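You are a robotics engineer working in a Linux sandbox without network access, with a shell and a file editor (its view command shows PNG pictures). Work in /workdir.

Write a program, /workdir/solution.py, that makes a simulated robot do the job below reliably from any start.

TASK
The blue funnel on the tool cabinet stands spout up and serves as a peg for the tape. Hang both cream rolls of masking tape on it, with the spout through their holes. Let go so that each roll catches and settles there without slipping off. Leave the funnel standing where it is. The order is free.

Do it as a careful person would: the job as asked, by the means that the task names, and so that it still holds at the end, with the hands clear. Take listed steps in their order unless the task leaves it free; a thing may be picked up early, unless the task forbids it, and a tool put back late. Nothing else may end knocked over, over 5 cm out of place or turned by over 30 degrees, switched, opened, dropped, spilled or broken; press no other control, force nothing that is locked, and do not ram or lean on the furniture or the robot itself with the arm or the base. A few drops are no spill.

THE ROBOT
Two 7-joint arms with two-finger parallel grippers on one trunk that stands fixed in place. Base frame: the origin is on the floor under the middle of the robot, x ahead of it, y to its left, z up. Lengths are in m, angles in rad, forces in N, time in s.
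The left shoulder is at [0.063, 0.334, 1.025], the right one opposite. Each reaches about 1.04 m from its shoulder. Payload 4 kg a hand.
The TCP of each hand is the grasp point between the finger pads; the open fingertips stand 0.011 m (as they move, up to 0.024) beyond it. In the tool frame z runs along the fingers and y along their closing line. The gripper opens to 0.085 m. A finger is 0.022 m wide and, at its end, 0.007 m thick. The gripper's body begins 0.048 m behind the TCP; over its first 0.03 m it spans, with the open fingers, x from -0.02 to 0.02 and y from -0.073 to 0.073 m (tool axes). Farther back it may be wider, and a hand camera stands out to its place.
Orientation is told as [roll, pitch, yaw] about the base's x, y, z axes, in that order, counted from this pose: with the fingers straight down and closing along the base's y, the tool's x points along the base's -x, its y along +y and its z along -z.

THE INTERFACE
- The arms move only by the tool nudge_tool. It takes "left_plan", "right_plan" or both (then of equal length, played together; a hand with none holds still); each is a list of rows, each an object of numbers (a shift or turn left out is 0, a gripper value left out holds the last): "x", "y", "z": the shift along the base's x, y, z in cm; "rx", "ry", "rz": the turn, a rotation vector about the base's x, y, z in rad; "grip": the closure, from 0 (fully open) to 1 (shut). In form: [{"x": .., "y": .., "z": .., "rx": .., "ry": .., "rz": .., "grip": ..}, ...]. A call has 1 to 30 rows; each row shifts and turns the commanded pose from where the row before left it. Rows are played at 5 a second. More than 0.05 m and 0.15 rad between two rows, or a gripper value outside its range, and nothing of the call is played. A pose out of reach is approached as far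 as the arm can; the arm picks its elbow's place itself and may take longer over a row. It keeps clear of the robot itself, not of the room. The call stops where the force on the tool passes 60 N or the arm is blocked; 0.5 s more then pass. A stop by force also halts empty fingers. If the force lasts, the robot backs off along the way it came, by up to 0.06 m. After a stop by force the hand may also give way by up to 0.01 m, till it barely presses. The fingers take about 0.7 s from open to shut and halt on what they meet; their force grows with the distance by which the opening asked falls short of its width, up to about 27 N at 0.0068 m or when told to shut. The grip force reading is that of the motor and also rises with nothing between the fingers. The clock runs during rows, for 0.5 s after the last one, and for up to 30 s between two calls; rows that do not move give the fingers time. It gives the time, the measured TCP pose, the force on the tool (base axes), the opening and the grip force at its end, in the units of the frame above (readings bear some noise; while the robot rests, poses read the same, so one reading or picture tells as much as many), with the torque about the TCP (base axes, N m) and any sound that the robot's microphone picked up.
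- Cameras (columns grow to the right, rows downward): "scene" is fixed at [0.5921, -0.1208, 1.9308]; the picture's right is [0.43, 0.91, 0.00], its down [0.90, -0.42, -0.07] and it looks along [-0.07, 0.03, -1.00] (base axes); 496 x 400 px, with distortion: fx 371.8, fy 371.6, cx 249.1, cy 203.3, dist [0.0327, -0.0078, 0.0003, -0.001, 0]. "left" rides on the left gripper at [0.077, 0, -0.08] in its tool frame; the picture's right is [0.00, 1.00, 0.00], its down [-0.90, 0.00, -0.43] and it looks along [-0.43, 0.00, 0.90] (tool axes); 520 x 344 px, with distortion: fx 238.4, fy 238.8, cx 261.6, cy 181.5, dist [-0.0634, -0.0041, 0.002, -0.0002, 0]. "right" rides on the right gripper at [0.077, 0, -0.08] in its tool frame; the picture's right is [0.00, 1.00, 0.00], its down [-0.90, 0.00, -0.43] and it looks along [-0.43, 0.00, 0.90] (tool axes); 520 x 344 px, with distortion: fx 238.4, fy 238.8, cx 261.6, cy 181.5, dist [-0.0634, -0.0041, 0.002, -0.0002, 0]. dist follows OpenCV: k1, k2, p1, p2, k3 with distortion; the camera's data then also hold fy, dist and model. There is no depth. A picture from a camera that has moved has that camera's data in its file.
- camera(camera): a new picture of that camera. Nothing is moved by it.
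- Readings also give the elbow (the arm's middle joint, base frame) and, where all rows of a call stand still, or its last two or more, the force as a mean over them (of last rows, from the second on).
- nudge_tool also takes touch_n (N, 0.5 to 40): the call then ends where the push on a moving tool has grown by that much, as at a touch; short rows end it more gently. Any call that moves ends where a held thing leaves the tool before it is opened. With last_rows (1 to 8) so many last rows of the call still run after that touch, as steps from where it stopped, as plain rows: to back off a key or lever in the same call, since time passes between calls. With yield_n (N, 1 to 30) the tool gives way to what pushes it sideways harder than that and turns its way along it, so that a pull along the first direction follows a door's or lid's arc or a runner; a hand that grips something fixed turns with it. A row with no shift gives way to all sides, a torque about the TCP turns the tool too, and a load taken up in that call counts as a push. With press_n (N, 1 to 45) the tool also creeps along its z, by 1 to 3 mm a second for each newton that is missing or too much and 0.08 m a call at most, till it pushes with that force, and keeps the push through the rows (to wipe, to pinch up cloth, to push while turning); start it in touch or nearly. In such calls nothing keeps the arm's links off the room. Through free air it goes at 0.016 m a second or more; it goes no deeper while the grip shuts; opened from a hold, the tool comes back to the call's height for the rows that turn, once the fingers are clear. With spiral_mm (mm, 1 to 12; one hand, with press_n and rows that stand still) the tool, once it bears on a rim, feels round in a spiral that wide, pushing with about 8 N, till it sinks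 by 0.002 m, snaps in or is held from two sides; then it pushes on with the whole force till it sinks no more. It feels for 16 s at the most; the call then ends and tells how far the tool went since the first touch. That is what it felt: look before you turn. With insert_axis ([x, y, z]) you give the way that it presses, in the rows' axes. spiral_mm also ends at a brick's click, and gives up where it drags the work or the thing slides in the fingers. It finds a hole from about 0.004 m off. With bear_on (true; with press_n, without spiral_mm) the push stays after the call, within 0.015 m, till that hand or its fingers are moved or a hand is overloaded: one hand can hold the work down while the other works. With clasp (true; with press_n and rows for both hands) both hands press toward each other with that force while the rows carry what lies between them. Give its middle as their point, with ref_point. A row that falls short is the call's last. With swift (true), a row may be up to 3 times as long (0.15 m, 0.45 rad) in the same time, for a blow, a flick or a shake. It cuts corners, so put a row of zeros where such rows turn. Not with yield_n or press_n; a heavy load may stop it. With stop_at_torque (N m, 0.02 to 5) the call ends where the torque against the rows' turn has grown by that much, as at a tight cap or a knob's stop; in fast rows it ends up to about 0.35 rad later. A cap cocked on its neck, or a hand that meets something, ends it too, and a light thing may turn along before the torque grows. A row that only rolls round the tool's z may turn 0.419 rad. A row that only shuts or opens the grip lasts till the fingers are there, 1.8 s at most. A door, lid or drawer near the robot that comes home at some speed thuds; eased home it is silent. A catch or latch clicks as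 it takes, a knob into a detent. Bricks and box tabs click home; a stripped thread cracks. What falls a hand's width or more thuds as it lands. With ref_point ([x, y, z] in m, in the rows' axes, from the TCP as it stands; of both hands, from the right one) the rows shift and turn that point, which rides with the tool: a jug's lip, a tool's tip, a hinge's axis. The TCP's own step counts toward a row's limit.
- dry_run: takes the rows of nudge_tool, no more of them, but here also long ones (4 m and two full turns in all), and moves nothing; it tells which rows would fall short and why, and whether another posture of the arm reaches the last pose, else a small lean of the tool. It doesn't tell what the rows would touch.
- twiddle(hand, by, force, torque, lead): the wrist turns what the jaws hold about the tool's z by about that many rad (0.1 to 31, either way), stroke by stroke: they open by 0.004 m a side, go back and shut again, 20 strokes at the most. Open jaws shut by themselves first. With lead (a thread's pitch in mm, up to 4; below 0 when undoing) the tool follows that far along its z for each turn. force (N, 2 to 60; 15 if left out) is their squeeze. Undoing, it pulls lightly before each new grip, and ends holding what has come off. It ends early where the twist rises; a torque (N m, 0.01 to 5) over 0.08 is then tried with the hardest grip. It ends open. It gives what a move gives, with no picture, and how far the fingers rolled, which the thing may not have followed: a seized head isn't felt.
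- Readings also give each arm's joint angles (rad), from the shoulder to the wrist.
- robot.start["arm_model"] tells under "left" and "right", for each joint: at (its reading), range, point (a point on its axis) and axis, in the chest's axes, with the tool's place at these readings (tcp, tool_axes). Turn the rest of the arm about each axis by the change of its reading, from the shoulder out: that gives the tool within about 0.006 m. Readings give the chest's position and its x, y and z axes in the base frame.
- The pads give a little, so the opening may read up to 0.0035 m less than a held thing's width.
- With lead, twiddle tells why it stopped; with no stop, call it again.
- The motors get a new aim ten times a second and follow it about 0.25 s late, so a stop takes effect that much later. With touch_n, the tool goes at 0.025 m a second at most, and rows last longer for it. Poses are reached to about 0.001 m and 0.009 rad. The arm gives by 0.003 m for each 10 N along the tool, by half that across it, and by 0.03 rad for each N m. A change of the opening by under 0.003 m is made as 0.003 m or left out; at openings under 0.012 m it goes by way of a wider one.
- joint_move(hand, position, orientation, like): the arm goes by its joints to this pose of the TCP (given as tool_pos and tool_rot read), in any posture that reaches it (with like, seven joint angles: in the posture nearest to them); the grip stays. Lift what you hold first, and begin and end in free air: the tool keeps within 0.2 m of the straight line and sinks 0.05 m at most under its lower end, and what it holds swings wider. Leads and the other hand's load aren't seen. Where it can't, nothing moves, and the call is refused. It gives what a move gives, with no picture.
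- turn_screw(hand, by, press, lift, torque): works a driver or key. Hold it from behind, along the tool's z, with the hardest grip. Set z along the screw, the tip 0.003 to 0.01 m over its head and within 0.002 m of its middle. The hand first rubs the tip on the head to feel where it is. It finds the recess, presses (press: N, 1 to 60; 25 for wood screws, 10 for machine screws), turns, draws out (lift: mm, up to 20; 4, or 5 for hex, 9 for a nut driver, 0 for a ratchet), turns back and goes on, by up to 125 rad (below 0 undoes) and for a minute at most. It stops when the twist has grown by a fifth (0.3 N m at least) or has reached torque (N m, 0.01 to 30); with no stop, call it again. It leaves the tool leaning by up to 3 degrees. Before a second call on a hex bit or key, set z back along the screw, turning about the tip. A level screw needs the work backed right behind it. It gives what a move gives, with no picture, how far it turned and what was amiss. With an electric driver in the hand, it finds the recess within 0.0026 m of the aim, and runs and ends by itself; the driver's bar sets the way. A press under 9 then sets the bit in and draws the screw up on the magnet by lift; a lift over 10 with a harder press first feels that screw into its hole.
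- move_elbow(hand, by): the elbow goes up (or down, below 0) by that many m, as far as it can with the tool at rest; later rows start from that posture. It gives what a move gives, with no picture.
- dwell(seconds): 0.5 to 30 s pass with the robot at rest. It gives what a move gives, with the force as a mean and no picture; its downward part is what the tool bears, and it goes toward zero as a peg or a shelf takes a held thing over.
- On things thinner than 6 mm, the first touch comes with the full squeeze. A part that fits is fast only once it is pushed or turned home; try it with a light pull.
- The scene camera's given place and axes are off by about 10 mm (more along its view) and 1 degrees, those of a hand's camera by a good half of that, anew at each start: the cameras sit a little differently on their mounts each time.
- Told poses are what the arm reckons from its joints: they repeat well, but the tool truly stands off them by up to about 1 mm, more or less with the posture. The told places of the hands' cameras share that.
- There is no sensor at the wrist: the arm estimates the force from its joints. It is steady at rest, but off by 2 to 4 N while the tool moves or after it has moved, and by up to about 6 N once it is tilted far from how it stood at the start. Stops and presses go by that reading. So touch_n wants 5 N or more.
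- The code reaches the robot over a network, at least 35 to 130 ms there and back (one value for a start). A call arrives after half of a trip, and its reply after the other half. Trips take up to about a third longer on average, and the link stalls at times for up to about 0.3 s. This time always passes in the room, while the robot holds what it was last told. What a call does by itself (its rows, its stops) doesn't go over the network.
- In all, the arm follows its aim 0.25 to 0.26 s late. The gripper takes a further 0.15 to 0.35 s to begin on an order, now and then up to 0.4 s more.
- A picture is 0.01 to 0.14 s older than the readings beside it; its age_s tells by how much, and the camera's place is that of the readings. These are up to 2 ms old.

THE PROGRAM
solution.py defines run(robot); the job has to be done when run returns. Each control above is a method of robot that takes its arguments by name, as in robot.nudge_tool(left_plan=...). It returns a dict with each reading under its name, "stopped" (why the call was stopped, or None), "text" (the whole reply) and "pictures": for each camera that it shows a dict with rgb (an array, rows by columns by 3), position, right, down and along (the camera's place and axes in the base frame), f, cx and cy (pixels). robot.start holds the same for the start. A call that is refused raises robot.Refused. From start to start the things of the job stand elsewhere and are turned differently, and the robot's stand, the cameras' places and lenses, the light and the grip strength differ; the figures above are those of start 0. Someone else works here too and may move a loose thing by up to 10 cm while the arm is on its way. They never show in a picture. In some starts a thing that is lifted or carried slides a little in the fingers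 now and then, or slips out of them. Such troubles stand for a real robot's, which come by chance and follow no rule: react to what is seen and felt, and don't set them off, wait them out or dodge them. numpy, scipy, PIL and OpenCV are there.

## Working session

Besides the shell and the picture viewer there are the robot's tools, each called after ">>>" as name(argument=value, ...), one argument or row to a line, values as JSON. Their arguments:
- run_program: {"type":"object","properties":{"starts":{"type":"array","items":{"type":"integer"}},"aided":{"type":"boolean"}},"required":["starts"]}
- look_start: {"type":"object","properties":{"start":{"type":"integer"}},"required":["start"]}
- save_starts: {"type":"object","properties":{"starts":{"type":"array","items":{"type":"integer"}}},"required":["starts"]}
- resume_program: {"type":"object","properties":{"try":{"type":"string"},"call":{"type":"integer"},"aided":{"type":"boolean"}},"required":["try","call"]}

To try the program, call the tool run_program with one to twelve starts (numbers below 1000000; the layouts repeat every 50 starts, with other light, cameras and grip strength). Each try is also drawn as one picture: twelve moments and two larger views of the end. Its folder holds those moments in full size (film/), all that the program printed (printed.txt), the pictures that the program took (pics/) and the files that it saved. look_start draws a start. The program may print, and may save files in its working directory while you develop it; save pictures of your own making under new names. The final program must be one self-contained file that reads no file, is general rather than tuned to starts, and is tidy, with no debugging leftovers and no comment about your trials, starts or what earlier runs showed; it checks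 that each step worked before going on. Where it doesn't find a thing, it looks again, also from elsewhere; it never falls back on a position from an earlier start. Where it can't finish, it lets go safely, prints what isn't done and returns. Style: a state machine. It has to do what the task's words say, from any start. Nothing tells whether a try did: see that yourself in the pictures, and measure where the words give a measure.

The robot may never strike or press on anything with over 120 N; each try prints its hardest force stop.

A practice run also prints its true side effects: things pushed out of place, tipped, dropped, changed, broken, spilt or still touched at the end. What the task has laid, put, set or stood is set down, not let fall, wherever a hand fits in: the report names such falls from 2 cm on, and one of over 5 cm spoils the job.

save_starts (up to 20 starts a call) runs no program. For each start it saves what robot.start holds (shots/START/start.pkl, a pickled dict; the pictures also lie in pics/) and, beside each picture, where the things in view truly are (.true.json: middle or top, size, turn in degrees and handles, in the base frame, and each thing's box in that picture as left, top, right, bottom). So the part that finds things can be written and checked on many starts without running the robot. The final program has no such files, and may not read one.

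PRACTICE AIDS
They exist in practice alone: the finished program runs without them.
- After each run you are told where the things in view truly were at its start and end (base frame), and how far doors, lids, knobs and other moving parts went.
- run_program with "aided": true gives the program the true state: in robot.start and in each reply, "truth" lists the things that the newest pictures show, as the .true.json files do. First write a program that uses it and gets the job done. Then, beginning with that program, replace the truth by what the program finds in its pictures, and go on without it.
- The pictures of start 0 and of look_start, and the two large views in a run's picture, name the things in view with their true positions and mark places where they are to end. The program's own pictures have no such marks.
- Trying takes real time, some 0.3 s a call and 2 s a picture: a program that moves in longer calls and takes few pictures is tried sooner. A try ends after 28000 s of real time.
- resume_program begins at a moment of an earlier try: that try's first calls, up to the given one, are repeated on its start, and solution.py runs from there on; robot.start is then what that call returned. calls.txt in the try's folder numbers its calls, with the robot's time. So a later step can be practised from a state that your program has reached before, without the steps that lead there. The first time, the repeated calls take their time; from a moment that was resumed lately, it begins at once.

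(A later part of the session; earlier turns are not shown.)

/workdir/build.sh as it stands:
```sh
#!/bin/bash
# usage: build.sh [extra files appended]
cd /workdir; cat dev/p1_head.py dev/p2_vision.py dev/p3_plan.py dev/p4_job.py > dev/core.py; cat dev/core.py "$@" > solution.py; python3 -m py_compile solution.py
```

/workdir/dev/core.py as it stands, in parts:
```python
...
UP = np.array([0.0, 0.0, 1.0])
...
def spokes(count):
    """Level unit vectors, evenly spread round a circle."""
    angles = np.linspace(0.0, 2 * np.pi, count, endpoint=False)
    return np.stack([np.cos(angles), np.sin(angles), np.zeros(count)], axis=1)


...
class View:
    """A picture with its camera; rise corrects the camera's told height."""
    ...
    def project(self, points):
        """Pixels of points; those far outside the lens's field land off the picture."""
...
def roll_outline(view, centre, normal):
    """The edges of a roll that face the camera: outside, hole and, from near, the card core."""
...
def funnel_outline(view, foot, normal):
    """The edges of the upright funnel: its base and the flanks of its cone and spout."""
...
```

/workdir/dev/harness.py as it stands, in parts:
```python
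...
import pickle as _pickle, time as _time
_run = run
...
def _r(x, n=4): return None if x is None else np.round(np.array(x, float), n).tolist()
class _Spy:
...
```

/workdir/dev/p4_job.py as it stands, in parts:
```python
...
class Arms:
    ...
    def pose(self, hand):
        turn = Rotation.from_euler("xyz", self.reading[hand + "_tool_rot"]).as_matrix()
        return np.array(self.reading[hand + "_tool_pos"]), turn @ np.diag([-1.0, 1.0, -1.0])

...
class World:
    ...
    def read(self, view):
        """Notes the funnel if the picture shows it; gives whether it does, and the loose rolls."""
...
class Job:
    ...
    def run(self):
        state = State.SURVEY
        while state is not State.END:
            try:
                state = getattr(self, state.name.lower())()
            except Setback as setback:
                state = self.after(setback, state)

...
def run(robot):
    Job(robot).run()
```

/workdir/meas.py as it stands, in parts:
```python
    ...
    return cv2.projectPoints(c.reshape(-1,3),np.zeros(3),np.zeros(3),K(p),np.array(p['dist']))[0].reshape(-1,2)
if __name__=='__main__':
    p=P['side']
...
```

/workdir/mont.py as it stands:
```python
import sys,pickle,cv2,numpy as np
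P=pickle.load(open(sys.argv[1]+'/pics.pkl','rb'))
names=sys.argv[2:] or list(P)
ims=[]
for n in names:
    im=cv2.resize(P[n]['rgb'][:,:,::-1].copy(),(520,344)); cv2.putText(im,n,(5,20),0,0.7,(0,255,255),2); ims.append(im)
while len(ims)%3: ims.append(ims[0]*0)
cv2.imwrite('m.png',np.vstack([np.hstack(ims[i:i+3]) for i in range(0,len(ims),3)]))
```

```bash
cd /workdir; cut -c1-260 runs/007_start0/printed.txt; python3 mont.py runs/007_start0
```

```text
[survey]
   pic 0survey scene [('mask', [0.594, -0.176, 0.972], 0), ('funn', [0.767, -0.15, 1.022], 0), ('mask', [0.533, 0.036, 0.972], 0)]
   cpu=0.4 loose=[([0.588, -0.181, 0.972], 0.0, 1.0), ([0.525, 0.034, 0.972], 0.0, 1.0)] rise={'scene': 0.0, 'left': 0.0, 'right': 0.0} peg=[0.7719, -0.1499, 0.96] top=None hung=0
[plan]
   cpu=0.3 Grip(hand='right', tilt=0.7, side=-1) cost=0.1 roll=[0.525, 0.034, 0.972] headings=0.47,0.25 stop=None
[approach]
   t=4.5 left rows=15 p=[0.3183, 0.2711, 1.2143] F=[3.2, 1.6, -1.1] w=0.0851 gf=0.1 q=[0.4, -0.1, 0.16, 1.41, 0.01, 1.83, 1.33] elbow=[0.02, 0.35, 1.44]   
   t=4.5 right rows=15 p=[0.2923, -0.3339, 1.2141] F=[0.8, 0.1, -0.5] w=0.0851 gf=0.0 q=[0.49, -0.2, 0.38, 1.48, 0.07, 1.85, 1.47] elbow=[-0.01, -0.37, 1.44]   
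   t=8.0 left rows=15 p=[0.27, 0.4598, 1.219] F=[1.0, -0.7, 0.1] w=0.0851 gf=0.0 q=[-0.04, -0.26, 0.41, 1.51, 0.04, 1.74, 0.45] elbow=[-0.05, 0.33, 1.43]   
   t=8.0 right rows=15 p=[0.2699, -0.4601, 1.2201] F=[0.2, 1.2, -0.1] w=0.0851 gf=0.0 q=[0.07, -0.28, 0.47, 1.51, 0.07, 1.74, 0.4] elbow=[-0.05, -0.34, 1.43]   
   t=12.0 right rows=17 p=[0.4968, 0.0724, 1.1378] F=[-0.5, 0.6, 0.4] w=0.0625 gf=0.1 q=[0.54, 0.26, -0.44, 1.52, 0.58, 0.81, -0.74] elbow=[0.16, -0.28, 1.43]   
   pic 1approach right [('mask', [0.594, -0.176, 0.972], 0), ('funn', [0.767, -0.15, 1.022], 0), ('mask', [0.533, 0.036, 0.972], 0)]
   cpu=0.3 loose=[([0.602, -0.176, 0.972], 0.0, 1.0), ([0.539, 0.04, 0.972], 0.0, 1.0)] rise={'scene': 0.0, 'left': 0.0, 'right': 0.0042} peg=[0.7803, -0.1366, 0.96] top=None hung=0
[align]
   t=14.3 right rows=7 p=[0.5105, 0.0777, 1.03] F=[-0.6, 0.6, 0.7] w=0.0625 gf=0.0 q=[0.63, 0.37, -0.31, 1.72, 0.79, 0.53, -0.99] elbow=[0.18, -0.25, 1.42]   
   pic 2align right [('mask', [0.594, -0.176, 0.972], 0), ('funn', [0.767, -0.15, 1.022], 0), ('mask', [0.533, 0.036, 0.972], 0)]
   cpu=0.2 loose=[([0.602, -0.176, 0.972], 0.0, 1.0), ([0.538, 0.039, 0.972], 0.0, 1.0)] rise={'scene': 0.0, 'left': 0.0, 'right': 0.0059}
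[grasp]
   t=16.9 right rows=9 p=[0.5093, 0.0766, 0.9951] F=[-0.6, 0.0, -0.5] w=0.0622 gf=0.0 q=[0.7, 0.4, -0.22, 1.79, 0.9, 0.44, -1.13] elbow=[0.19, -0.23, 1.41]   
   pic 3grasp right [('mask', [0.594, -0.176, 0.972], 0), ('funn', [0.767, -0.15, 1.022], 0), ('mask', [0.533, 0.036, 0.972], 0)]
   t=18.6 right rows=1 p=[0.5093, 0.0767, 0.9955] F=[-0.4, -0.5, 0.6] w=0.02 gf=26.6 q=[0.7, 0.4, -0.22, 1.79, 0.9, 0.44, -1.13] elbow=[0.19, -0.23, 1.41]   
   cpu=0.1 held=[-0.0084, 0.0461, 0.023] [0.64, 0.0, -0.76]
[lift]
   pic 4lift right [('mask', [0.594, -0.176, 0.972], 0), ('funn', [0.767, -0.15, 1.022], 0), ('mask', [0.538, 0.04, 0.973], 1)]
   t=21.2 right rows=10 p=[0.5096, 0.0768, 1.1369] F=[-1.4, 0.6, -1.8] w=0.02 gf=26.8 q=[0.55, 0.29, -0.42, 1.48, 0.56, 0.81, -0.72] elbow=[0.16, -0.27, 1.43]   
   pic 5lift right [('mask', [0.594, -0.176, 0.972], 0), ('funn', [0.767, -0.15, 1.022], 0), ('mask', [0.538, 0.04, 1.114], 1)]
   cpu=0.1 held=[-0.0041, 0.0447, 0.026] [0.64, 0.0, -0.76]
[sight]
   t=23.9 right rows=10 p=[0.5809, -0.1419, 1.138] F=[-0.2, -0.3, -1.4] w=0.02 gf=26.2 q=[0.11, 0.13, -0.33, 1.67, 0.24, 0.67, -0.3] elbow=[0.11, -0.33, 1.44]   
   pic 6sight right [('mask', [0.594, -0.176, 0.972], 0), ('funn', [0.767, -0.15, 1.022], 0), ('mask', [0.601, -0.184, 1.116], 1)]
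   cpu=0.5 peg=[0.7855, -0.1405, 0.96] top=None hung=0 held=[-0.0034, 0.0446, 0.0261] [0.64, 0.0, -0.76]
[thread]
   t=26.8 right rows=9 p=[0.7613, -0.1006, 1.1364] F=[0.2, -0.2, -1.7] w=0.02 gf=26.9 q=[0.18, 0.59, -0.32, 1.01, 0.34, 0.88, -0.26] elbow=[0.29, -0.29, 1.38]   
   pic 7thread right [('mask', [0.594, -0.176, 0.972], 0), ('funn', [0.767, -0.15, 1.022], 0), ('mask', [0.781, -0.143, 1.114], 1)]
   t=31.1 right rows=18 p=[0.7595, -0.1033, 1.0601] F=[-0.9, 0.8, -0.9] w=0.02 gf=26.9 q=[0.18, 0.6, -0.27, 1.23, 0.37, 0.65, -0.32] elbow=[0.29, -0.29, 1.37]   
   pic 8thread right [('mask', [0.594, -0.176, 0.972], 0), ('funn', [0.767, -0.15, 1.022], 0), ('mask', [0.78, -0.146, 1.038], 1)]
   t=33.5 right rows=9 p=[0.7591, -0.1055, 1.0341] F=[-0.6, 0.6, -0.7] w=0.02 gf=26.4 q=[0.19, 0.62, -0.25, 1.29, 0.39, 0.57, -0.34] elbow=[0.3, -0.29, 1.37]   
   cpu=0.2 peg=[0.783, -0.1447, 0.96] top=None hung=0 held=[-0.0033, 0.0442, 0.0249] [0.64, 0.0, -0.76]
[release]
   t=34.7 right rows=1 p=[0.7591, -0.1054, 1.0355] F=[-0.7, 1.0, 0.1] w=0.0274 gf=0.2 q=[0.19, 0.62, -0.25, 1.29, 0.39, 0.58, -0.34] elbow=[0.3, -0.29, 1.37]   
   t=37.1 right rows=9 p=[0.7589, -0.1052, 1.0653] F=[0.0, 0.1, 0.5] w=0.0274 gf=0.1 q=[0.18, 0.6, -0.27, 1.23, 0.36, 0.66, -0.31] elbow=[0.29, -0.29, 1.37]   
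   t=38.8 right rows=6 p=[0.7586, -0.1049, 1.1347] F=[0.3, -1.1, -0.8] w=0.0274 gf=0.1 q=[0.18, 0.57, -0.3, 1.05, 0.32, 0.86, -0.25] elbow=[0.28, -0.3, 1.38]   
   cpu=0.0
[inspect]
   t=40.4 right rows=5 p=[0.6665, -0.1276, 1.1372] F=[0.6, 0.0, 1.2] w=0.0851 gf=0.1 q=[0.13, 0.33, -0.32, 1.42, 0.29, 0.72, -0.29] elbow=[0.19, -0.32, 1.42]   
   pic 9inspect right [('mask', [0.594, -0.176, 0.972], 0), ('funn', [0.77, -0.152, 1.022], 0), ('mask', [0.78, -0.15, 1.007], 4)]
   cpu=0.4 loose=[([0.602, -0.176, 0.972], 0.0, 1.0)] rise={'scene': 0.0, 'left': 0.0, 'right': 0.0059} peg=[0.7853, -0.146, 0.96] top=([0.7853, -0.146, 1.0083], 0.07, 0.93) hung=1
[plan]
   cpu=0.2 Grip(hand='right', tilt=0.7, side=-1) cost=0.1 roll=[0.602, -0.176, 0.972] headings=0.09,0.25 stop=None
[approach]
   t=42.3 right rows=4 p=[0.5901, -0.1302, 1.1382] F=[-0.5, -0.1, -1.4] w=0.0625 gf=0.1 q=[0.32, 0.18, -0.22, 1.6, 0.47, 0.76, -0.68] elbow=[0.13, -0.31, 1.44]   
   pic 10approach right [('mask', [0.594, -0.176, 0.972], 0), ('funn', [0.77, -0.152, 1.022], 0), ('mask', [0.78, -0.15, 1.007], 4)]
   cpu=0.4 loose=[([0.601, -0.174, 0.972], 0.0, 1.0)] rise={'scene': 0.0, 'left': 0.0, 'right': 0.0039} peg=[0.7855, -0.1462, 0.96] top=([0.7855, -0.1462, 1.0086], 0.06, 0.89) hung=1
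[align]
   t=44.7 right rows=7 p=[0.5884, -0.1285, 1.0296] F=[-0.1, 0.4, -0.5] w=0.0625 gf=0.1 q=[0.42, 0.27, -0.11, 1.85, 0.72, 0.47, -0.99] elbow=[0.16, -0.29, 1.43]   
   pic 11align right [('mask', [0.594, -0.176, 0.972], 0), ('funn', [0.77, -0.152, 1.022], 0), ('mask', [0.78, -0.15, 1.007], 4)]
   cpu=0.3 loose=[([0.6, -0.175, 0.972], 0.0, 1.0)] rise={'scene': 0.0, 'left': 0.0, 'right': 0.0058}
[grasp]
   t=47.4 right rows=9 p=[0.588, -0.1293, 0.9956] F=[0.6, 0.2, 0.2] w=0.0625 gf=0.0 q=[0.49, 0.31, -0.02, 1.92, 0.84, 0.37, -1.13] elbow=[0.18, -0.27, 1.43]   
   pic 12grasp right [('mask', [0.594, -0.176, 0.972], 0), ('funn', [0.77, -0.152, 1.022], 0), ('mask', [0.78, -0.15, 1.007], 4)]
   t=49.0 right rows=1 p=[0.5882, -0.1293, 0.9962] F=[1.3, -0.2, 0.0] w=0.0189 gf=26.3 q=[0.47, 0.31, -0.04, 1.91, 0.82, 0.38, -1.11] elbow=[0.18, -0.28, 1.42]   
   cpu=0.1 held=[-0.0093, 0.0462, 0.0229] [0.64, -0.0, -0.77]
[lift]
   pic 13lift right [('mask', [0.601, -0.174, 0.973], 0), ('funn', [0.77, -0.152, 1.022], 0), ('mask', [0.78, -0.15, 1.007], 4)]
   t=51.7 right rows=10 p=[0.5878, -0.1297, 1.1381] F=[0.2, 0.0, -1.3] w=0.0189 gf=26.6 q=[0.32, 0.18, -0.22, 1.6, 0.45, 0.77, -0.67] elbow=[0.13, -0.31, 1.44]   
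   pic 14lift right [('mask', [0.601, -0.174, 1.114], 0), ('funn', [0.77, -0.152, 1.022], 0), ('mask', [0.78, -0.15, 1.007], 4)]
   cpu=0.1 held=[-0.0036, 0.0446, 0.0277] [0.64, -0.0, -0.77]
[sight]
   t=53.2 right rows=4 p=[0.5856, -0.1516, 1.1388] F=[0.8, -0.5, -1.8] w=0.0189 gf=26.7 q=[0.03, 0.14, -0.39, 1.65, 0.22, 0.68, -0.26] elbow=[0.12, -0.33, 1.44]   
   pic 15sight right [('mask', [0.606, -0.193, 1.115], 0), ('funn', [0.77, -0.152, 1.022], 0), ('mask', [0.78, -0.15, 1.007], 4)]
   cpu=0.4 peg=[0.7851, -0.1452, 0.96] top=([0.7851, -0.1452, 1.0086], 0.07, 0.88) hung=1 held=[-0.0039, 0.0446, 0.0277] [0.64, -0.0, -0.77]
[thread]
   t=56.0 right rows=9 p=[0.7604, -0.1065, 1.1382] F=[-1.2, -0.3, -1.2] w=0.0189 gf=26.3 q=[0.17, 0.58, -0.32, 1.03, 0.33, 0.87, -0.26] elbow=[0.29, -0.3, 1.38]   
   pic 16thread right [('mask', [0.781, -0.148, 1.115], 0), ('funn', [0.77, -0.152, 1.022], 0), ('mask', [0.78, -0.15, 1.007], 4)]
   t=59.1 right rows=12 p=[0.7595, -0.1078, 1.0887] F=[-0.2, -0.2, -0.7] w=0.0189 gf=27.0 q=[0.16, 0.59, -0.3, 1.16, 0.35, 0.74, -0.28] elbow=[0.29, -0.3, 1.38]   
   pic 17thread right [('mask', [0.78, -0.15, 1.065], 0), ('funn', [0.77, -0.152, 1.022], 0), ('mask', [0.78, -0.15, 1.007], 4)]
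   t=61.6 right rows=9 p=[0.7585, -0.1071, 1.0651] F=[-0.1, -0.9, -0.3] w=0.0189 gf=26.6 q=[0.17, 0.6, -0.29, 1.22, 0.36, 0.67, -0.3] elbow=[0.29, -0.3, 1.37]   
   cpu=0.2 peg=[0.7843, -0.1467, 0.96] top=([0.7843, -0.1467, 1.0086], 0.07, 0.88) hung=1 held=[-0.0042, 0.0447, 0.0278] [0.64, -0.0, -0.77]
[release]
   t=62.7 right rows=1 p=[0.7587, -0.1071, 1.0651] F=[-0.3, -1.2, 0.6] w=0.0259 gf=0.1 q=[0.17, 0.6, -0.29, 1.22, 0.36, 0.67, -0.3] elbow=[0.29, -0.3, 1.37]   
   t=65.1 right rows=9 p=[0.7581, -0.1064, 1.0953] F=[-1.0, -0.8, -1.2] w=0.0263 gf=0.2 q=[0.17, 0.59, -0.3, 1.15, 0.34, 0.75, -0.27] elbow=[0.29, -0.3, 1.38]   
   t=66.4 right rows=4 p=[0.7583, -0.1069, 1.1351] F=[0.4, 0.4, -0.6] w=0.0263 gf=0.1 q=[0.17, 0.58, -0.31, 1.04, 0.32, 0.87, -0.24] elbow=[0.29, -0.3, 1.38]   
   cpu=0.0
[inspect]
   t=68.0 right rows=5 p=[0.6683, -0.129, 1.1373] F=[0.4, 0.6, -0.8] w=0.0851 gf=0.0 q=[0.1, 0.34, -0.36, 1.41, 0.32, 0.73, -0.31] elbow=[0.2, -0.32, 1.42]   
   pic 18inspect right [('mask', [0.779, -0.147, 1.032], 4), ('funn', [0.769, -0.153, 1.022], 0), ('mask', [0.779, -0.15, 1.007], 4)]
   cpu=0.3 loose=[] rise={'scene': 0.0, 'left': 0.0, 'right': 0.0058} peg=[0.7859, -0.1438, 0.96] top=([0.7859, -0.1438, 1.0311], 0.07, 0.74) hung=2
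[finish]
Both rolls hang on the funnel.
   t=72.1 right rows=16 p=[0.2711, -0.4589, 1.2199] F=[0.9, 0.2, -0.4] w=0.0851 gf=0.0 q=[-0.42, -0.22, 0.16, 1.5, -0.05, 1.74, 0.58] elbow=[-0.03, -0.3, 1.44]   
   cpu=0.0
```

View /workdir/runs/007_start0/film.png

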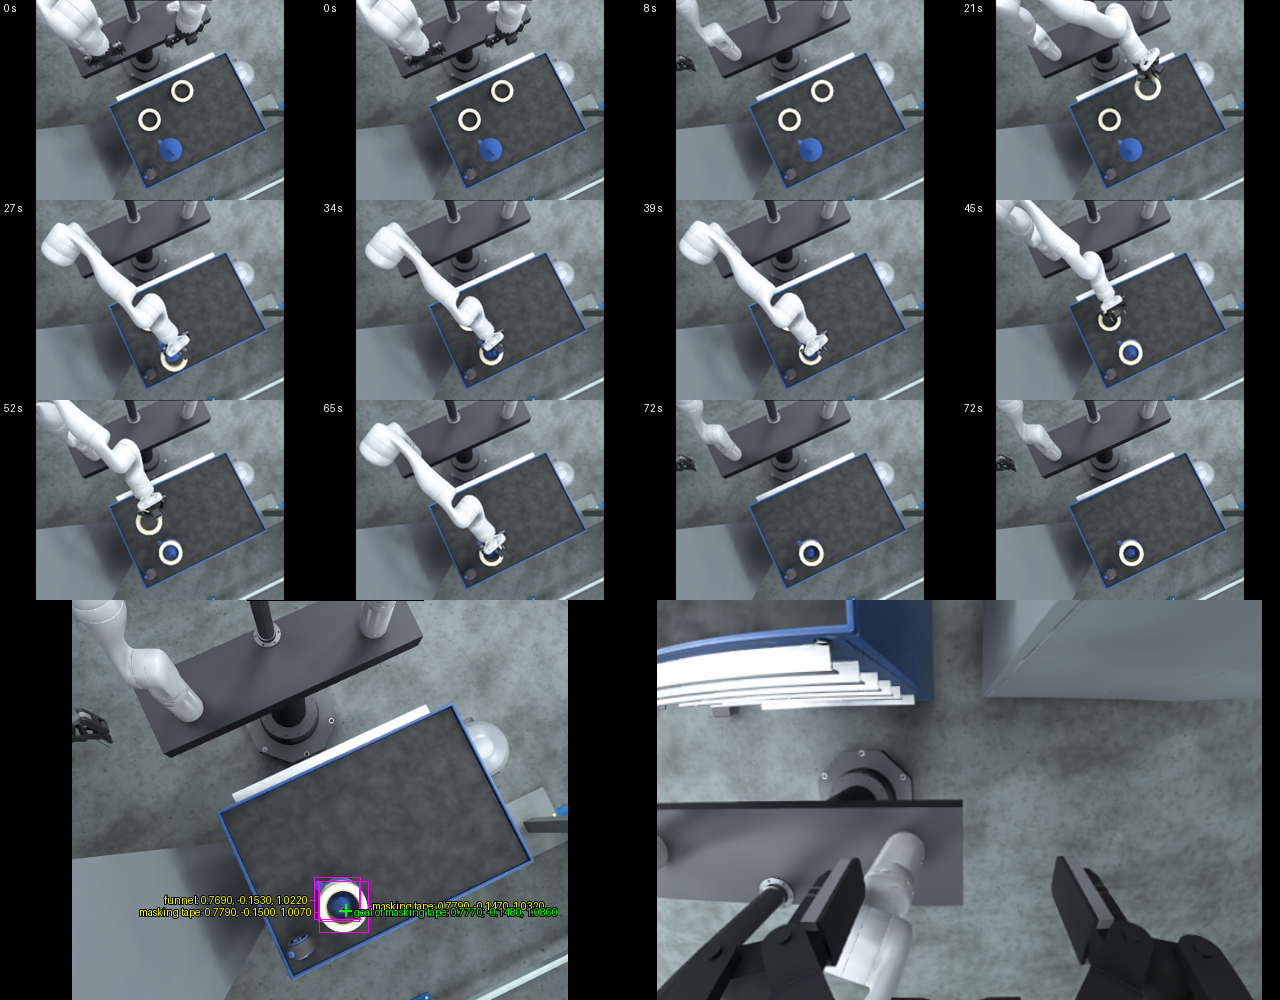

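```bash
cd /workdir; python3 - <<'E'
p='dev/harness.py'; s=open(p).read()
s=s.replace('''_run = run
''','''_run = run
_print = print
_logf = open('log.txt', 'w')
def _log(*a): _print(*a, file=_logf, flush=True)
def print(*a): _print(*a); _log('PRINT', *a)
''')
head,tail=s.split("def _r(x",1)
tail=tail.replace("print(","_log(")
open(p,'w').write(head+"def _r(x"+tail)
E
./build.sh dev/harness.py; cat dev/harness.py | head -14
```

```text
# ================= development harness =================
import pickle as _pickle, time as _time
_run = run
_print = print
_logf = open('log.txt', 'w')
def _log(*a): _print(*a, file=_logf, flush=True)
def print(*a): _print(*a); _log('PRINT', *a)
def _r(x, n=4): return None if x is None else np.round(np.array(x, float), n).tolist()
class _Spy:
    def __init__(s, robot): s.r = robot; s.start = robot.start; s.Refused = robot.Refused; s.pics = {}; s.state = ''; s.job = None
    def nudge_tool(s, **k):
        r = s.r.nudge_tool(**k)
```

>>> run_program(
  starts=[1,2,3,4,5,8,9,10],
  aided=true,
)

```text
start 1: the program ran to its end; ended at 75 s after 48 calls; force stops 0; side effects: none; picture: runs/008_start1/film.png
truly, at the start (base frame, m): masking tape middle [0.565, 0.015, 0.972], turned -30.0 degrees; funnel middle [0.816, 0.218, 1.022], turned -165.0 degrees; masking tape middle [0.645, 0.258, 0.972], turned 66.0 degrees
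truly, at the end (base frame, m): masking tape middle [0.827, 0.216, 1.006], turned 8.0 degrees; funnel middle [0.816, 0.215, 1.022], turned -165.0 degrees; masking tape middle [0.827, 0.216, 1.031], turned 52.0 degrees
truly, parts that move: top tool cabinet drawer slides from 0 (shut) to 375 (open) mm: 0 at the start, 0 to 0 on the way, 0 at the end; second tool cabinet drawer slides from 0 (shut) to 375 (open) mm: 0 at the start, 0 to 0 on the way, 0 at the end; third tool cabinet drawer slides from 0 (shut) to 375 (open) mm: 0 at the start, 0 to 0 on the way, 0 at the end
Both rolls hang on the funnel.

start 2: the program ran to its end; ended at 77 s after 48 calls; force stops 0; side effects: none; picture: runs/008_start2/film.png
truly, at the start (base frame, m): masking tape middle [0.606, -0.304, 0.972], turned 76.0 degrees; funnel middle [0.782, 0.03, 1.022], turned 103.0 degrees; masking tape middle [0.552, -0.099, 0.972], turned -104.0 degrees; top tool cabinet drawer middle [0.568, -0.05, 0.863], slid to 0.0 (shut 0.0, open 0.375); left supply cupboard door middle [0.459, -0.838, 0.92], turned to 0.0 degrees (shut 0.0, open 105.0)
truly, at the end (base frame, m): masking tape middle [0.786, 0.023, 1.031], turned 114.0 degrees; funnel middle [0.782, 0.03, 1.022], turned 103.0 degrees; masking tape middle [0.785, 0.023, 1.006], turned -85.0 degrees
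truly, parts that move: top tool cabinet drawer slides from 0 (shut) to 375 (open) mm: 0 at the start, 0 to 0 on the way, 0 at the end; left supply cupboard door turns from 0 (shut) to 105 (open) degrees: 0 at the start, 0 to 0 on the way, 0 at the end; second tool cabinet drawer slides from 0 (shut) to 375 (open) mm: 0 at the start, 0 to 0 on the way, 0 at the end; third tool cabinet drawer slides from 0 (shut) to 375 (open) mm: 0 at the start, 0 to 0 on the way, 0 at the end
Both rolls hang on the funnel.

start 3: the program ran to its end; ended at 79 s after 48 calls; force stops 0; side effects: none; picture: runs/008_start3/film.png
truly, at the start (base frame, m): masking tape middle [0.631, -0.104, 0.972], turned -134.0 degrees; funnel middle [0.738, 0.065, 1.022], turned -99.0 degrees; masking tape middle [0.674, 0.234, 0.972], turned 108.0 degrees; left supply cupboard door middle [0.459, -0.788, 0.92], turned to 0.0 degrees (shut 0.0, open 105.0)
truly, at the end (base frame, m): masking tape middle [0.743, 0.081, 1.007], turned -118.0 degrees; funnel middle [0.74, 0.069, 1.022], turned -99.0 degrees; masking tape middle [0.744, 0.081, 1.032], turned 118.0 degrees
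truly, parts that move: left supply cupboard door turns from 0 (shut) to 105 (open) degrees: 0 at the start, 0 to 0 on the way, 0 at the end; top tool cabinet drawer slides from 0 (shut) to 375 (open) mm: 0 at the start, 0 to 0 on the way, 0 at the end; second tool cabinet drawer slides from 0 (shut) to 375 (open) mm: 0 at the start, 0 to 0 on the way, 0 at the end; third tool cabinet drawer slides from 0 (shut) to 375 (open) mm: 0 at the start, 0 to 0 on the way, 0 at the end
Both rolls hang on the funnel.

start 4: the program ran to its end; ended at 99 s after 67 calls; force stops 0; side effects: none; picture: runs/008_start4/film.png
truly, at the start (base frame, m): masking tape middle [0.482, -0.034, 0.972], turned 6.0 degrees; funnel middle [0.713, 0.234, 1.022], turned -155.0 degrees; masking tape middle [0.498, 0.245, 0.972], turned -172.0 degrees; top tool cabinet drawer middle [0.518, 0.0, 0.863], slid to 0.0 (shut 0.0, open 0.375)
truly, at the end (base frame, m): masking tape middle [0.482, -0.034, 0.972], turned 6.0 degrees; funnel middle [0.713, 0.234, 1.022], turned -155.0 degrees; masking tape middle [0.487, 0.189, 0.972], turned -179.0 degrees
truly, parts that move: top tool cabinet drawer slides from 0 (shut) to 375 (open) mm: 0 at the start, 0 to 0 on the way, 0 at the end; second tool cabinet drawer slides from 0 (shut) to 375 (open) mm: 0 at the start, 0 to 0 on the way, 0 at the end; third tool cabinet drawer slides from 0 (shut) to 375 (open) mm: 0 at the start, 0 to 0 on the way, 0 at the end
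the roll has moved
the spout isn't in the roll's hole
the spout isn't in the roll's hole
the spout isn't in the roll's hole
the spout isn't in the roll's hole
the spout isn't in the roll's hole
the spout isn't in the roll's hole
the spout isn't in the roll's hole
the spout isn't in the roll's hole
the spout isn't in the roll's hole
thread: the spout isn't in the roll's hole
Not done: only 0 of 2 rolls are known to hang on the funnel.

start 5: the program ran to its end; ended at 90 s after 55 calls; force stops 0; side effects: none; picture: runs/008_start5/film.png
truly, at the start (base frame, m): masking tape middle [0.553, -0.161, 0.972], turned -46.0 degrees; funnel middle [0.538, 0.181, 1.022], turned -2.0 degrees; masking tape middle [0.746, 0.253, 0.972], turned -68.0 degrees; top tool cabinet drawer middle [0.568, 0.0, 0.863], slid to 0.0 (shut 0.0, open 0.375)
truly, at the end (base frame, m): masking tape middle [0.526, 0.186, 1.005], turned -33.0 degrees; funnel middle [0.537, 0.182, 1.022], turned -1.0 degrees; masking tape middle [0.527, 0.184, 1.031], turned -62.0 degrees
truly, parts that move: top tool cabinet drawer slides from 0 (shut) to 375 (open) mm: 0 at the start, 0 to 0 on the way, 0 at the end; second tool cabinet drawer slides from 0 (shut) to 375 (open) mm: 0 at the start, 0 to 0 on the way, 0 at the end; third tool cabinet drawer slides from 0 (shut) to 375 (open) mm: 0 at the start, 0 to 0 on the way, 0 at the end
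the roll has moved
Both rolls hang on the funnel.

start 8: the program ran to its end; ended at 77 s after 52 calls; force stops 0; side effects: none; picture: runs/008_start8/film.png
truly, at the start (base frame, m): masking tape middle [0.606, 0.068, 0.972], turned 39.0 degrees; funnel middle [0.842, 0.29, 1.022], turned -123.0 degrees; masking tape middle [0.587, 0.26, 0.972], turned -166.0 degrees; top tool cabinet drawer middle [0.618, 0.05, 0.863], slid to 0.0 (shut 0.0, open 0.375)
truly, at the end (base frame, m): masking tape middle [0.846, 0.301, 1.005], turned 58.0 degrees; funnel middle [0.841, 0.291, 1.022], turned -123.0 degrees; masking tape middle [0.845, 0.301, 1.03], turned -163.0 degrees
truly, parts that move: top tool cabinet drawer slides from 0 (shut) to 375 (open) mm: 0 at the start, 0 to 0 on the way, 0 at the end; second tool cabinet drawer slides from 0 (shut) to 375 (open) mm: 0 at the start, 0 to 0 on the way, 0 at the end; third tool cabinet drawer slides from 0 (shut) to 375 (open) mm: 0 at the start, 0 to 0 on the way, 0 at the end
Both rolls hang on the funnel.

start 9: the program ran to its end; ended at 86 s after 51 calls; force stops 0; side effects: none; picture: runs/008_start9/film.png
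truly, at the start (base frame, m): masking tape middle [0.57, -0.025, 0.972], turned 167.0 degrees; funnel middle [0.68, 0.175, 1.022], turned 80.0 degrees; masking tape middle [0.512, 0.297, 0.972], turned 125.0 degrees; top tool cabinet drawer middle [0.568, 0.05, 0.863], slid to 0.0 (shut 0.0, open 0.375); tape measure middle [0.829, 0.063, 0.993], turned -90.0 degrees
truly, at the end (base frame, m): masking tape middle [0.676, 0.169, 1.03], turned 171.0 degrees; funnel middle [0.68, 0.176, 1.022], turned 80.0 degrees; masking tape middle [0.677, 0.169, 1.005], turned 110.0 degrees
truly, parts that move: top tool cabinet drawer slides from 0 (shut) to 375 (open) mm: 0 at the start, 0 to 0 on the way, 0 at the end; second tool cabinet drawer slides from 0 (shut) to 375 (open) mm: 0 at the start, 0 to 0 on the way, 0 at the end; third tool cabinet drawer slides from 0 (shut) to 375 (open) mm: 0 at the start, 0 to 0 on the way, 0 at the end
Both rolls hang on the funnel.

start 10: the program ran to its end; ended at 84 s after 52 calls; force stops 0; side effects: none; picture: runs/008_start10/film.png
truly, at the start (base frame, m): masking tape middle [0.597, -0.106, 0.972], turned -100.0 degrees; funnel middle [0.758, 0.262, 1.022], turned 170.0 degrees; masking tape middle [0.591, 0.078, 0.972], turned -6.0 degrees; top tool cabinet drawer middle [0.518, 0.0, 0.863], slid to 0.0 (shut 0.0, open 0.375)
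truly, at the end (base frame, m): masking tape middle [0.772, 0.266, 1.007], turned -84.0 degrees; funnel middle [0.762, 0.264, 1.022], turned 171.0 degrees; masking tape middle [0.772, 0.266, 1.032], turned -3.0 degrees
truly, parts that move: top tool cabinet drawer slides from 0 (shut) to 375 (open) mm: 0 at the start, 0 to 0 on the way, 0 at the end; second tool cabinet drawer slides from 0 (shut) to 375 (open) mm: 0 at the start, 0 to 0 on the way, 0 at the end; third tool cabinet drawer slides from 0 (shut) to 375 (open) mm: 0 at the start, 0 to 0 on the way, 0 at the end
the spout isn't in the roll's hole
Both rolls hang on the funnel.
```

```bash
cd /workdir; cut -c1-240 runs/008_start4/log.txt | sed -n 1,62p; grep -n -B8 -A3 "PRINT the spout" runs/008_start10/log.txt | cut -c1-240; python3 - <<'E'
import pickle
print(list(pickle.load(open('runs/008_start4/pics.pkl','rb'))))
print(list(pickle.load(open('runs/008_start10/pics.pkl','rb'))))
E
```

```text
[survey]
   pic 0survey scene [('mask', [0.482, -0.034, 0.972], 0), ('funn', [0.713, 0.234, 1.022], 0), ('mask', [0.498, 0.245, 0.972], 0)]
   cpu=0.4 loose=[([0.464, 0.243, 0.972], 0.0, 0.95), ([0.45, -0.038, 0.972], 0.0, 0.94)] rise={'scene': 0.0, 'left': 0.0, 'right': 0.0} peg=[0.6881, 0.2345, 0.96] top=None hung=0
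[plan]
   cpu=0.3 Grip(hand='left', tilt=0.7, side=1) cost=0.1 roll=[0.464, 0.243, 0.972] headings=-0.01,-0.15 stop=None
[approach]
   t=4.4 left rows=15 p=[0.3075, 0.383, 1.2285] F=[1.6, -1.4, 0.5] w=0.0851 gf=0.0 q=[1.15, -0.3, 0.91, 1.4, 0.25, 1.92, 1.4] elbow=[0.02, 0.44, 1.43]   
   t=4.4 right rows=15 p=[0.3195, -0.2678, 1.2138] F=[-1.0, 2.4, 2.8] w=0.0851 gf=0.0 q=[0.45, -0.1, 0.18, 1.41, 0.02, 1.82, 1.3] elbow=[0.03, -0.35, 1.44]   
   t=8.0 left rows=15 p=[0.2697, 0.4596, 1.2201] F=[0.6, 0.1, 0.5] w=0.0851 gf=0.0 q=[0.48, -0.37, 0.65, 1.52, 0.2, 1.77, 0.2] elbow=[-0.07, 0.4, 1.42]   
   t=8.0 right rows=15 p=[0.2702, -0.4612, 1.2201] F=[-0.2, 2.1, -0.2] w=0.0851 gf=0.1 q=[0.04, -0.27, 0.46, 1.51, 0.06, 1.74, 0.43] elbow=[-0.05, -0.34, 1.43]   
   t=10.8 left rows=11 p=[0.4547, 0.1956, 1.1369] F=[1.0, 1.5, 1.8] w=0.0624 gf=0.0 q=[0.41, -0.17, -0.14, 1.95, 0.44, 0.79, -0.76] elbow=[-0.0, 0.36, 1.44]   
   pic 1approach left [('mask', [0.482, -0.034, 0.972], 0), ('funn', [0.713, 0.234, 1.022], 0), ('mask', [0.498, 0.245, 0.972], 0)]
   cpu=0.4 loose=[([0.505, 0.251, 0.972], 0.0, 0.95), ([0.491, -0.03, 0.972], 0.0, 0.94)] rise={'scene': 0.0, 'left': 0.0028, 'right': 0.0} peg=[0.7293, 0.2447, 0.96] top=None hung=0
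[align]
   t=13.4 left rows=7 p=[0.4967, 0.2045, 1.0298] F=[0.3, 1.3, 2.8] w=0.0624 gf=0.0 q=[0.33, 0.03, -0.15, 2.15, 0.78, 0.44, -1.1] elbow=[0.07, 0.33, 1.44]   
   pic 2align left [('mask', [0.482, -0.034, 0.972], 0), ('funn', [0.713, 0.234, 1.022], 0), ('mask', [0.486, 0.19, 0.972], 0)]
   t=16.0 left rows=8 p=[0.497, 0.2047, 1.135] F=[0.8, 1.1, 1.0] w=0.0624 gf=0.1 q=[0.34, -0.09, -0.13, 1.89, 0.43, 0.74, -0.68] elbow=[0.03, 0.35, 1.44]   
   pic 3align left [('mask', [0.482, -0.034, 0.972], 0), ('funn', [0.713, 0.234, 1.022], 0), ('mask', [0.486, 0.19, 0.972], 0)]
PRINT the roll has moved
   cpu=0.7 loose=[([0.493, 0.195, 0.972], 0.0, 0.95), ([0.491, -0.03, 0.972], 0.0, 0.94)] rise={'scene': 0.0, 'left': -0.0002, 'right': 0.0}
[plan]
   cpu=0.4 Grip(hand='left', tilt=0.7, side=1) cost=0.1 roll=[0.493, 0.195, 0.972] headings=-0.10,-0.12 stop=None
[approach]
   t=18.2 left rows=4 p=[0.4804, 0.1491, 1.1375] F=[0.7, 2.3, 2.1] w=0.0624 gf=0.0 q=[0.39, -0.07, -0.22, 1.87, 0.46, 0.77, -0.75] elbow=[0.03, 0.35, 1.44]   
   pic 4approach left [('mask', [0.482, -0.034, 0.972], 0), ('funn', [0.713, 0.234, 1.022], 0), ('mask', [0.486, 0.19, 0.972], 0)]
   cpu=0.4 loose=[([0.493, 0.195, 0.972], 0.0, 0.95), ([0.491, -0.03, 0.972], 0.0, 0.94)] rise={'scene': 0.0, 'left': 0.0022, 'right': 0.0} peg=[0.7289, 0.2442, 0.96] top=None hung=0
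[align]
   t=20.7 left rows=7 p=[0.4804, 0.1496, 1.0299] F=[-1.6, 0.5, 2.0] w=0.0624 gf=0.0 q=[0.38, 0.04, -0.24, 2.13, 0.81, 0.46, -1.16] elbow=[0.08, 0.33, 1.44]   
   pic 5align left [('mask', [0.482, -0.034, 0.972], 0), ('funn', [0.713, 0.234, 1.022], 0), ('mask', [0.486, 0.19, 0.972], 0)]
   cpu=0.3 loose=[([0.493, 0.194, 0.972], 0.0, 0.95), ([0.491, -0.03, 0.972], 0.0, 0.94)] rise={'scene': 0.0, 'left': 0.0022, 'right': 0.0}
[grasp]
   t=23.5 left rows=9 p=[0.4798, 0.1486, 0.9954] F=[0.3, 0.8, 1.6] w=0.0624 gf=0.2 q=[0.43, 0.1, -0.21, 2.21, 1.07, 0.4, -1.44] elbow=[0.1, 0.32, 1.44]   
   pic 6grasp left [('mask', [0.482, -0.034, 0.972], 0), ('funn', [0.713, 0.234, 1.022], 0), ('mask', [0.486, 0.19, 0.972], 0)]
   t=25.3 left rows=1 p=[0.4797, 0.1483, 0.9957] F=[0.3, 0.7, 3.1] w=0.0193 gf=40.5 q=[0.43, 0.1, -0.21, 2.2, 1.06, 0.4, -1.44] elbow=[0.1, 0.32, 1.44]   
   cpu=0.1 held=[-0.0086, -0.0471, 0.023] [0.64, 0.0, -0.77]
[lift]
   pic 7lift left [('mask', [0.482, -0.034, 0.972], 0), ('funn', [0.713, 0.234, 1.022], 0), ('mask', [0.494, 0.193, 0.973], 0)]
   t=28.0 left rows=10 p=[0.4796, 0.1488, 1.1371] F=[0.2, 2.3, 0.4] w=0.0193 gf=41.2 q=[0.38, -0.07, -0.22, 1.87, 0.44, 0.76, -0.73] elbow=[0.03, 0.35, 1.44]   
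   pic 8lift left [('mask', [0.482, -0.034, 0.972], 0), ('funn', [0.713, 0.234, 1.022], 0), ('mask', [0.494, 0.194, 1.114], 0)]
   cpu=0.1 held=[-0.0032, -0.0518, 0.0276] [0.64, 0.0, -0.77]
[sight]
   t=30.0 left rows=5 p=[0.5292, 0.2169, 1.1387] F=[1.1, 1.1, -0.2] w=0.0193 gf=40.8 q=[0.28, -0.05, -0.03, 1.85, 0.2, 0.66, -0.3] elbow=[0.04, 0.34, 1.44]   
   pic 9sight left [('mask', [0.482, -0.034, 0.972], 0), ('funn', [0.713, 0.234, 1.022], 0), ('mask', [0.544, 0.262, 1.116], 0)]
   cpu=0.4 peg=[0.7314, 0.244, 0.96] top=None hung=0 held=[-0.0033, -0.0521, 0.0279] [0.64, 0.0, -0.77]
[thread]
   t=32.9 left rows=9 p=[0.7097, 0.1945, 1.1384] F=[-0.3, 0.4, 1.0] w=0.0193 gf=41.2 q=[0.26, 0.37, 0.04, 1.33, 0.07, 0.74, -0.13] elbow=[0.21, 0.3, 1.42]   
   pic 10thread left [('mask', [0.482, -0.034, 0.972], 0), ('funn', [0.713, 0.234, 1.022], 0), ('mask', [0.725, 0.239, 1.116], 0)]
PRINT the spout isn't in the roll's hole
   cpu=0.1 peg=[0.7298, 0.244, 0.96] top=None hung=0 held=[-0.0034, -0.0519, 0.0278] [0.64, 0.0, -0.77]
[sight]
   t=35.4 left rows=9 p=[0.5296, 0.2175, 1.1388] F=[0.7, 1.1, 1.0] w=0.0193 gf=40.7 q=[0.34, -0.05, 0.03, 1.84, 0.19, 0.68, -0.29] elbow=[0.04, 0.34, 1.45]   
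   pic 11sight left [('mask', [0.482, -0.034, 0.972], 0), ('funn', [0.713, 0.234, 1.022], 0), ('mask', [0.545, 0.262, 1.116], 0)]
   cpu=0.4 peg=[0.7319, 0.2439, 0.96] top=None hung=0 held=[-0.0031, -0.052, 0.0276] [0.64, 0.0, -0.77]
[thread]
   t=38.4 left rows=9 p=[0.71, 0.1942, 1.1383] F=[0.7, 1.5, 1.4] w=0.0193 gf=41.0 q=[0.26, 0.37, 0.04, 1.33, 0.07, 0.74, -0.14] elbow=[0.21, 0.3, 1.42]   
   pic 12thread left [('mask', [0.482, -0.034, 0.972], 0), ('funn', [0.713, 0.234, 1.022], 0), ('mask', [0.725, 0.239, 1.116], 0)]
PRINT the spout isn't in the roll's hole
   cpu=0.1 peg=[0.7302, 0.2439, 0.96] top=None hung=0 held=[-0.0032, -0.0515, 0.0276] [0.64, 0.0, -0.77]
[sight]
   t=40.9 left rows=9 p=[0.5303, 0.2169, 1.1383] F=[0.8, 1.4, 0.4] w=0.0193 gf=41.0 q=[0.34, -0.04, 0.02, 1.84, 0.2, 0.67, -0.31] elbow=[0.04, 0.34, 1.44]   
   pic 13sight left [('mask', [0.482, -0.034, 0.972], 0), ('funn', [0.713, 0.234, 1.022], 0), ('mask', [0.545, 0.262, 1.115], 0)]
   cpu=0.4 peg=[0.7321, 0.2436, 0.96] top=None hung=0 held=[-0.0031, -0.0517, 0.0277] [0.64, 0.0, -0.77]
67-   cpu=0.1 held=[-0.0041, -0.0487, 0.0271] [0.64, -0.0, -0.77]
68-[sight]
69-   t=58.3 left rows=9 p=[0.5789, 0.2427, 1.1384] F=[1.8, 0.6, 0.5] w=0.0199 gf=34.0 q=[0.13, 0.05, -0.08, 1.74, 0.13, 0.66, -0.2] elbow=[0.08, 0.33, 1.44]   
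70-   pic 15sight left [('mask', [0.772, 0.266, 1.007], 5), ('funn', [0.762, 0.264, 1.022], 0), ('mask', [0.593, 0.287, 1.115], 0)]
71-   cpu=0.4 peg=[0.7788, 0.2717, 0.96] top=([0.7788, 0.2717, 1.0059], 0.07, 0.9) hung=1 held=[-0.0039, -0.0482, 0.0272] [0.64, -0.0, -0.77]
72-[thread]
73-   t=61.2 left rows=9 p=[0.7603, 0.2244, 1.1379] F=[0.5, -0.6, -2.0] w=0.0199 gf=34.0 q=[0.12, 0.49, -0.1, 1.15, 0.15, 0.81, -0.16] elbow=[0.26, 0.31, 1.4]   
74-   pic 16thread left [('mask', [0.772, 0.266, 1.007], 5), ('funn', [0.762, 0.264, 1.022], 0), ('mask', [0.774, 0.269, 1.115], 0)]
75:PRINT the spout isn't in the roll's hole
76-   cpu=0.1 peg=[0.7779, 0.2701, 0.96] top=([0.7779, 0.2701, 1.0059], 0.07, 0.9) hung=1 held=[-0.0037, -0.0483, 0.0271] [0.64, -0.0, -0.77]
77-[sight]
78-   t=63.9 left rows=9 p=[0.5794, 0.2388, 1.1377] F=[0.7, 2.1, -0.9] w=0.0199 gf=34.3 q=[0.12, 0.06, -0.11, 1.73, 0.16, 0.67, -0.22] elbow=[0.09, 0.33, 1.45]   
['0survey', '1approach', '2align', '3align', '4approach', '5align', '6grasp', '7lift', '8lift', '9sight', '10thread', '11sight', '12thread', '13sight', '14thread', '15sight', '16thread', '17sight', '18thread', '19sight', '20thread', '21sight', '22thread', '23sight', '24thread', '25sight', '26thread', '27sight', '28thread', '29finish']
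['0survey', '1approach', '2align', '3grasp', '4lift', '5lift', '6sight', '7thread', '8thread', '9inspect', '10approach', '11align', '12grasp', '13lift', '14lift', '15sight', '16thread', '17sight', '18thread', '19thread', '20inspect']
```

```bash
cd /workdir; cat > dev/ov.py <<'E'
import sys,pickle,cv2,numpy as np
sys.path.insert(0,'dev'); from core import *
def overlay(run,name,scale=2):
    P=pickle.load(open(run+'/pics.pkl','rb')); p=P[name]; v=View(p,p['rise'])
    im=cv2.resize(p['rgb'][:,:,::-1].copy(),None,fx=scale,fy=scale,interpolation=cv2.INTER_CUBIC)
    def dots(pts,c):
        for u in v.project(pts): cv2.circle(im,tuple(int(x) for x in (u+0.5)*scale),1,c,-1)
    if p['peg'] is not None:
        if p['top'] is None:
            for e in funnel_outline(v,p['peg'],UP): dots(e[0],(0,255,255))
        else:
            for e in roll_outline(v,*p['top']): dots(e[0],(0,255,0))
        cone=p['peg']+0.06*UP+0.01*spokes(12); dots(np.vstack([cone,cone+0.03*UP]),(0,0,255))
    if p['held'] is not None:
        r=p['reading']; h=p['camera']
        A=Rotation.from_euler('xyz',r[h+'_tool_rot']).as_matrix()@np.diag([-1.,1,-1]); c=np.array(r[h+'_tool_pos'])+A@p['held'][0]
        for e in roll_outline(v,c,A@p['held'][1]): dots(e[0],(255,0,255))
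    cv2.putText(im,run[5:]+' '+name,(5,20),0,0.6,(0,255,255),2)
    return im
if __name__=='__main__':
    a=sys.argv[1:]; ims=[overlay('runs/'+x.split(':')[0],x.split(':')[1],1.5) for x in a]
    if len(ims)%2: ims.append(ims[0]*0)
    cv2.imwrite('m.png',np.vstack([np.hstack(ims[i:i+2]) for i in range(0,len(ims),2)]))
E
python3 dev/ov.py 008_start4:9sight 008_start4:10thread 008_start10:16thread 008_start10:19thread
```

```text
(no output)
```

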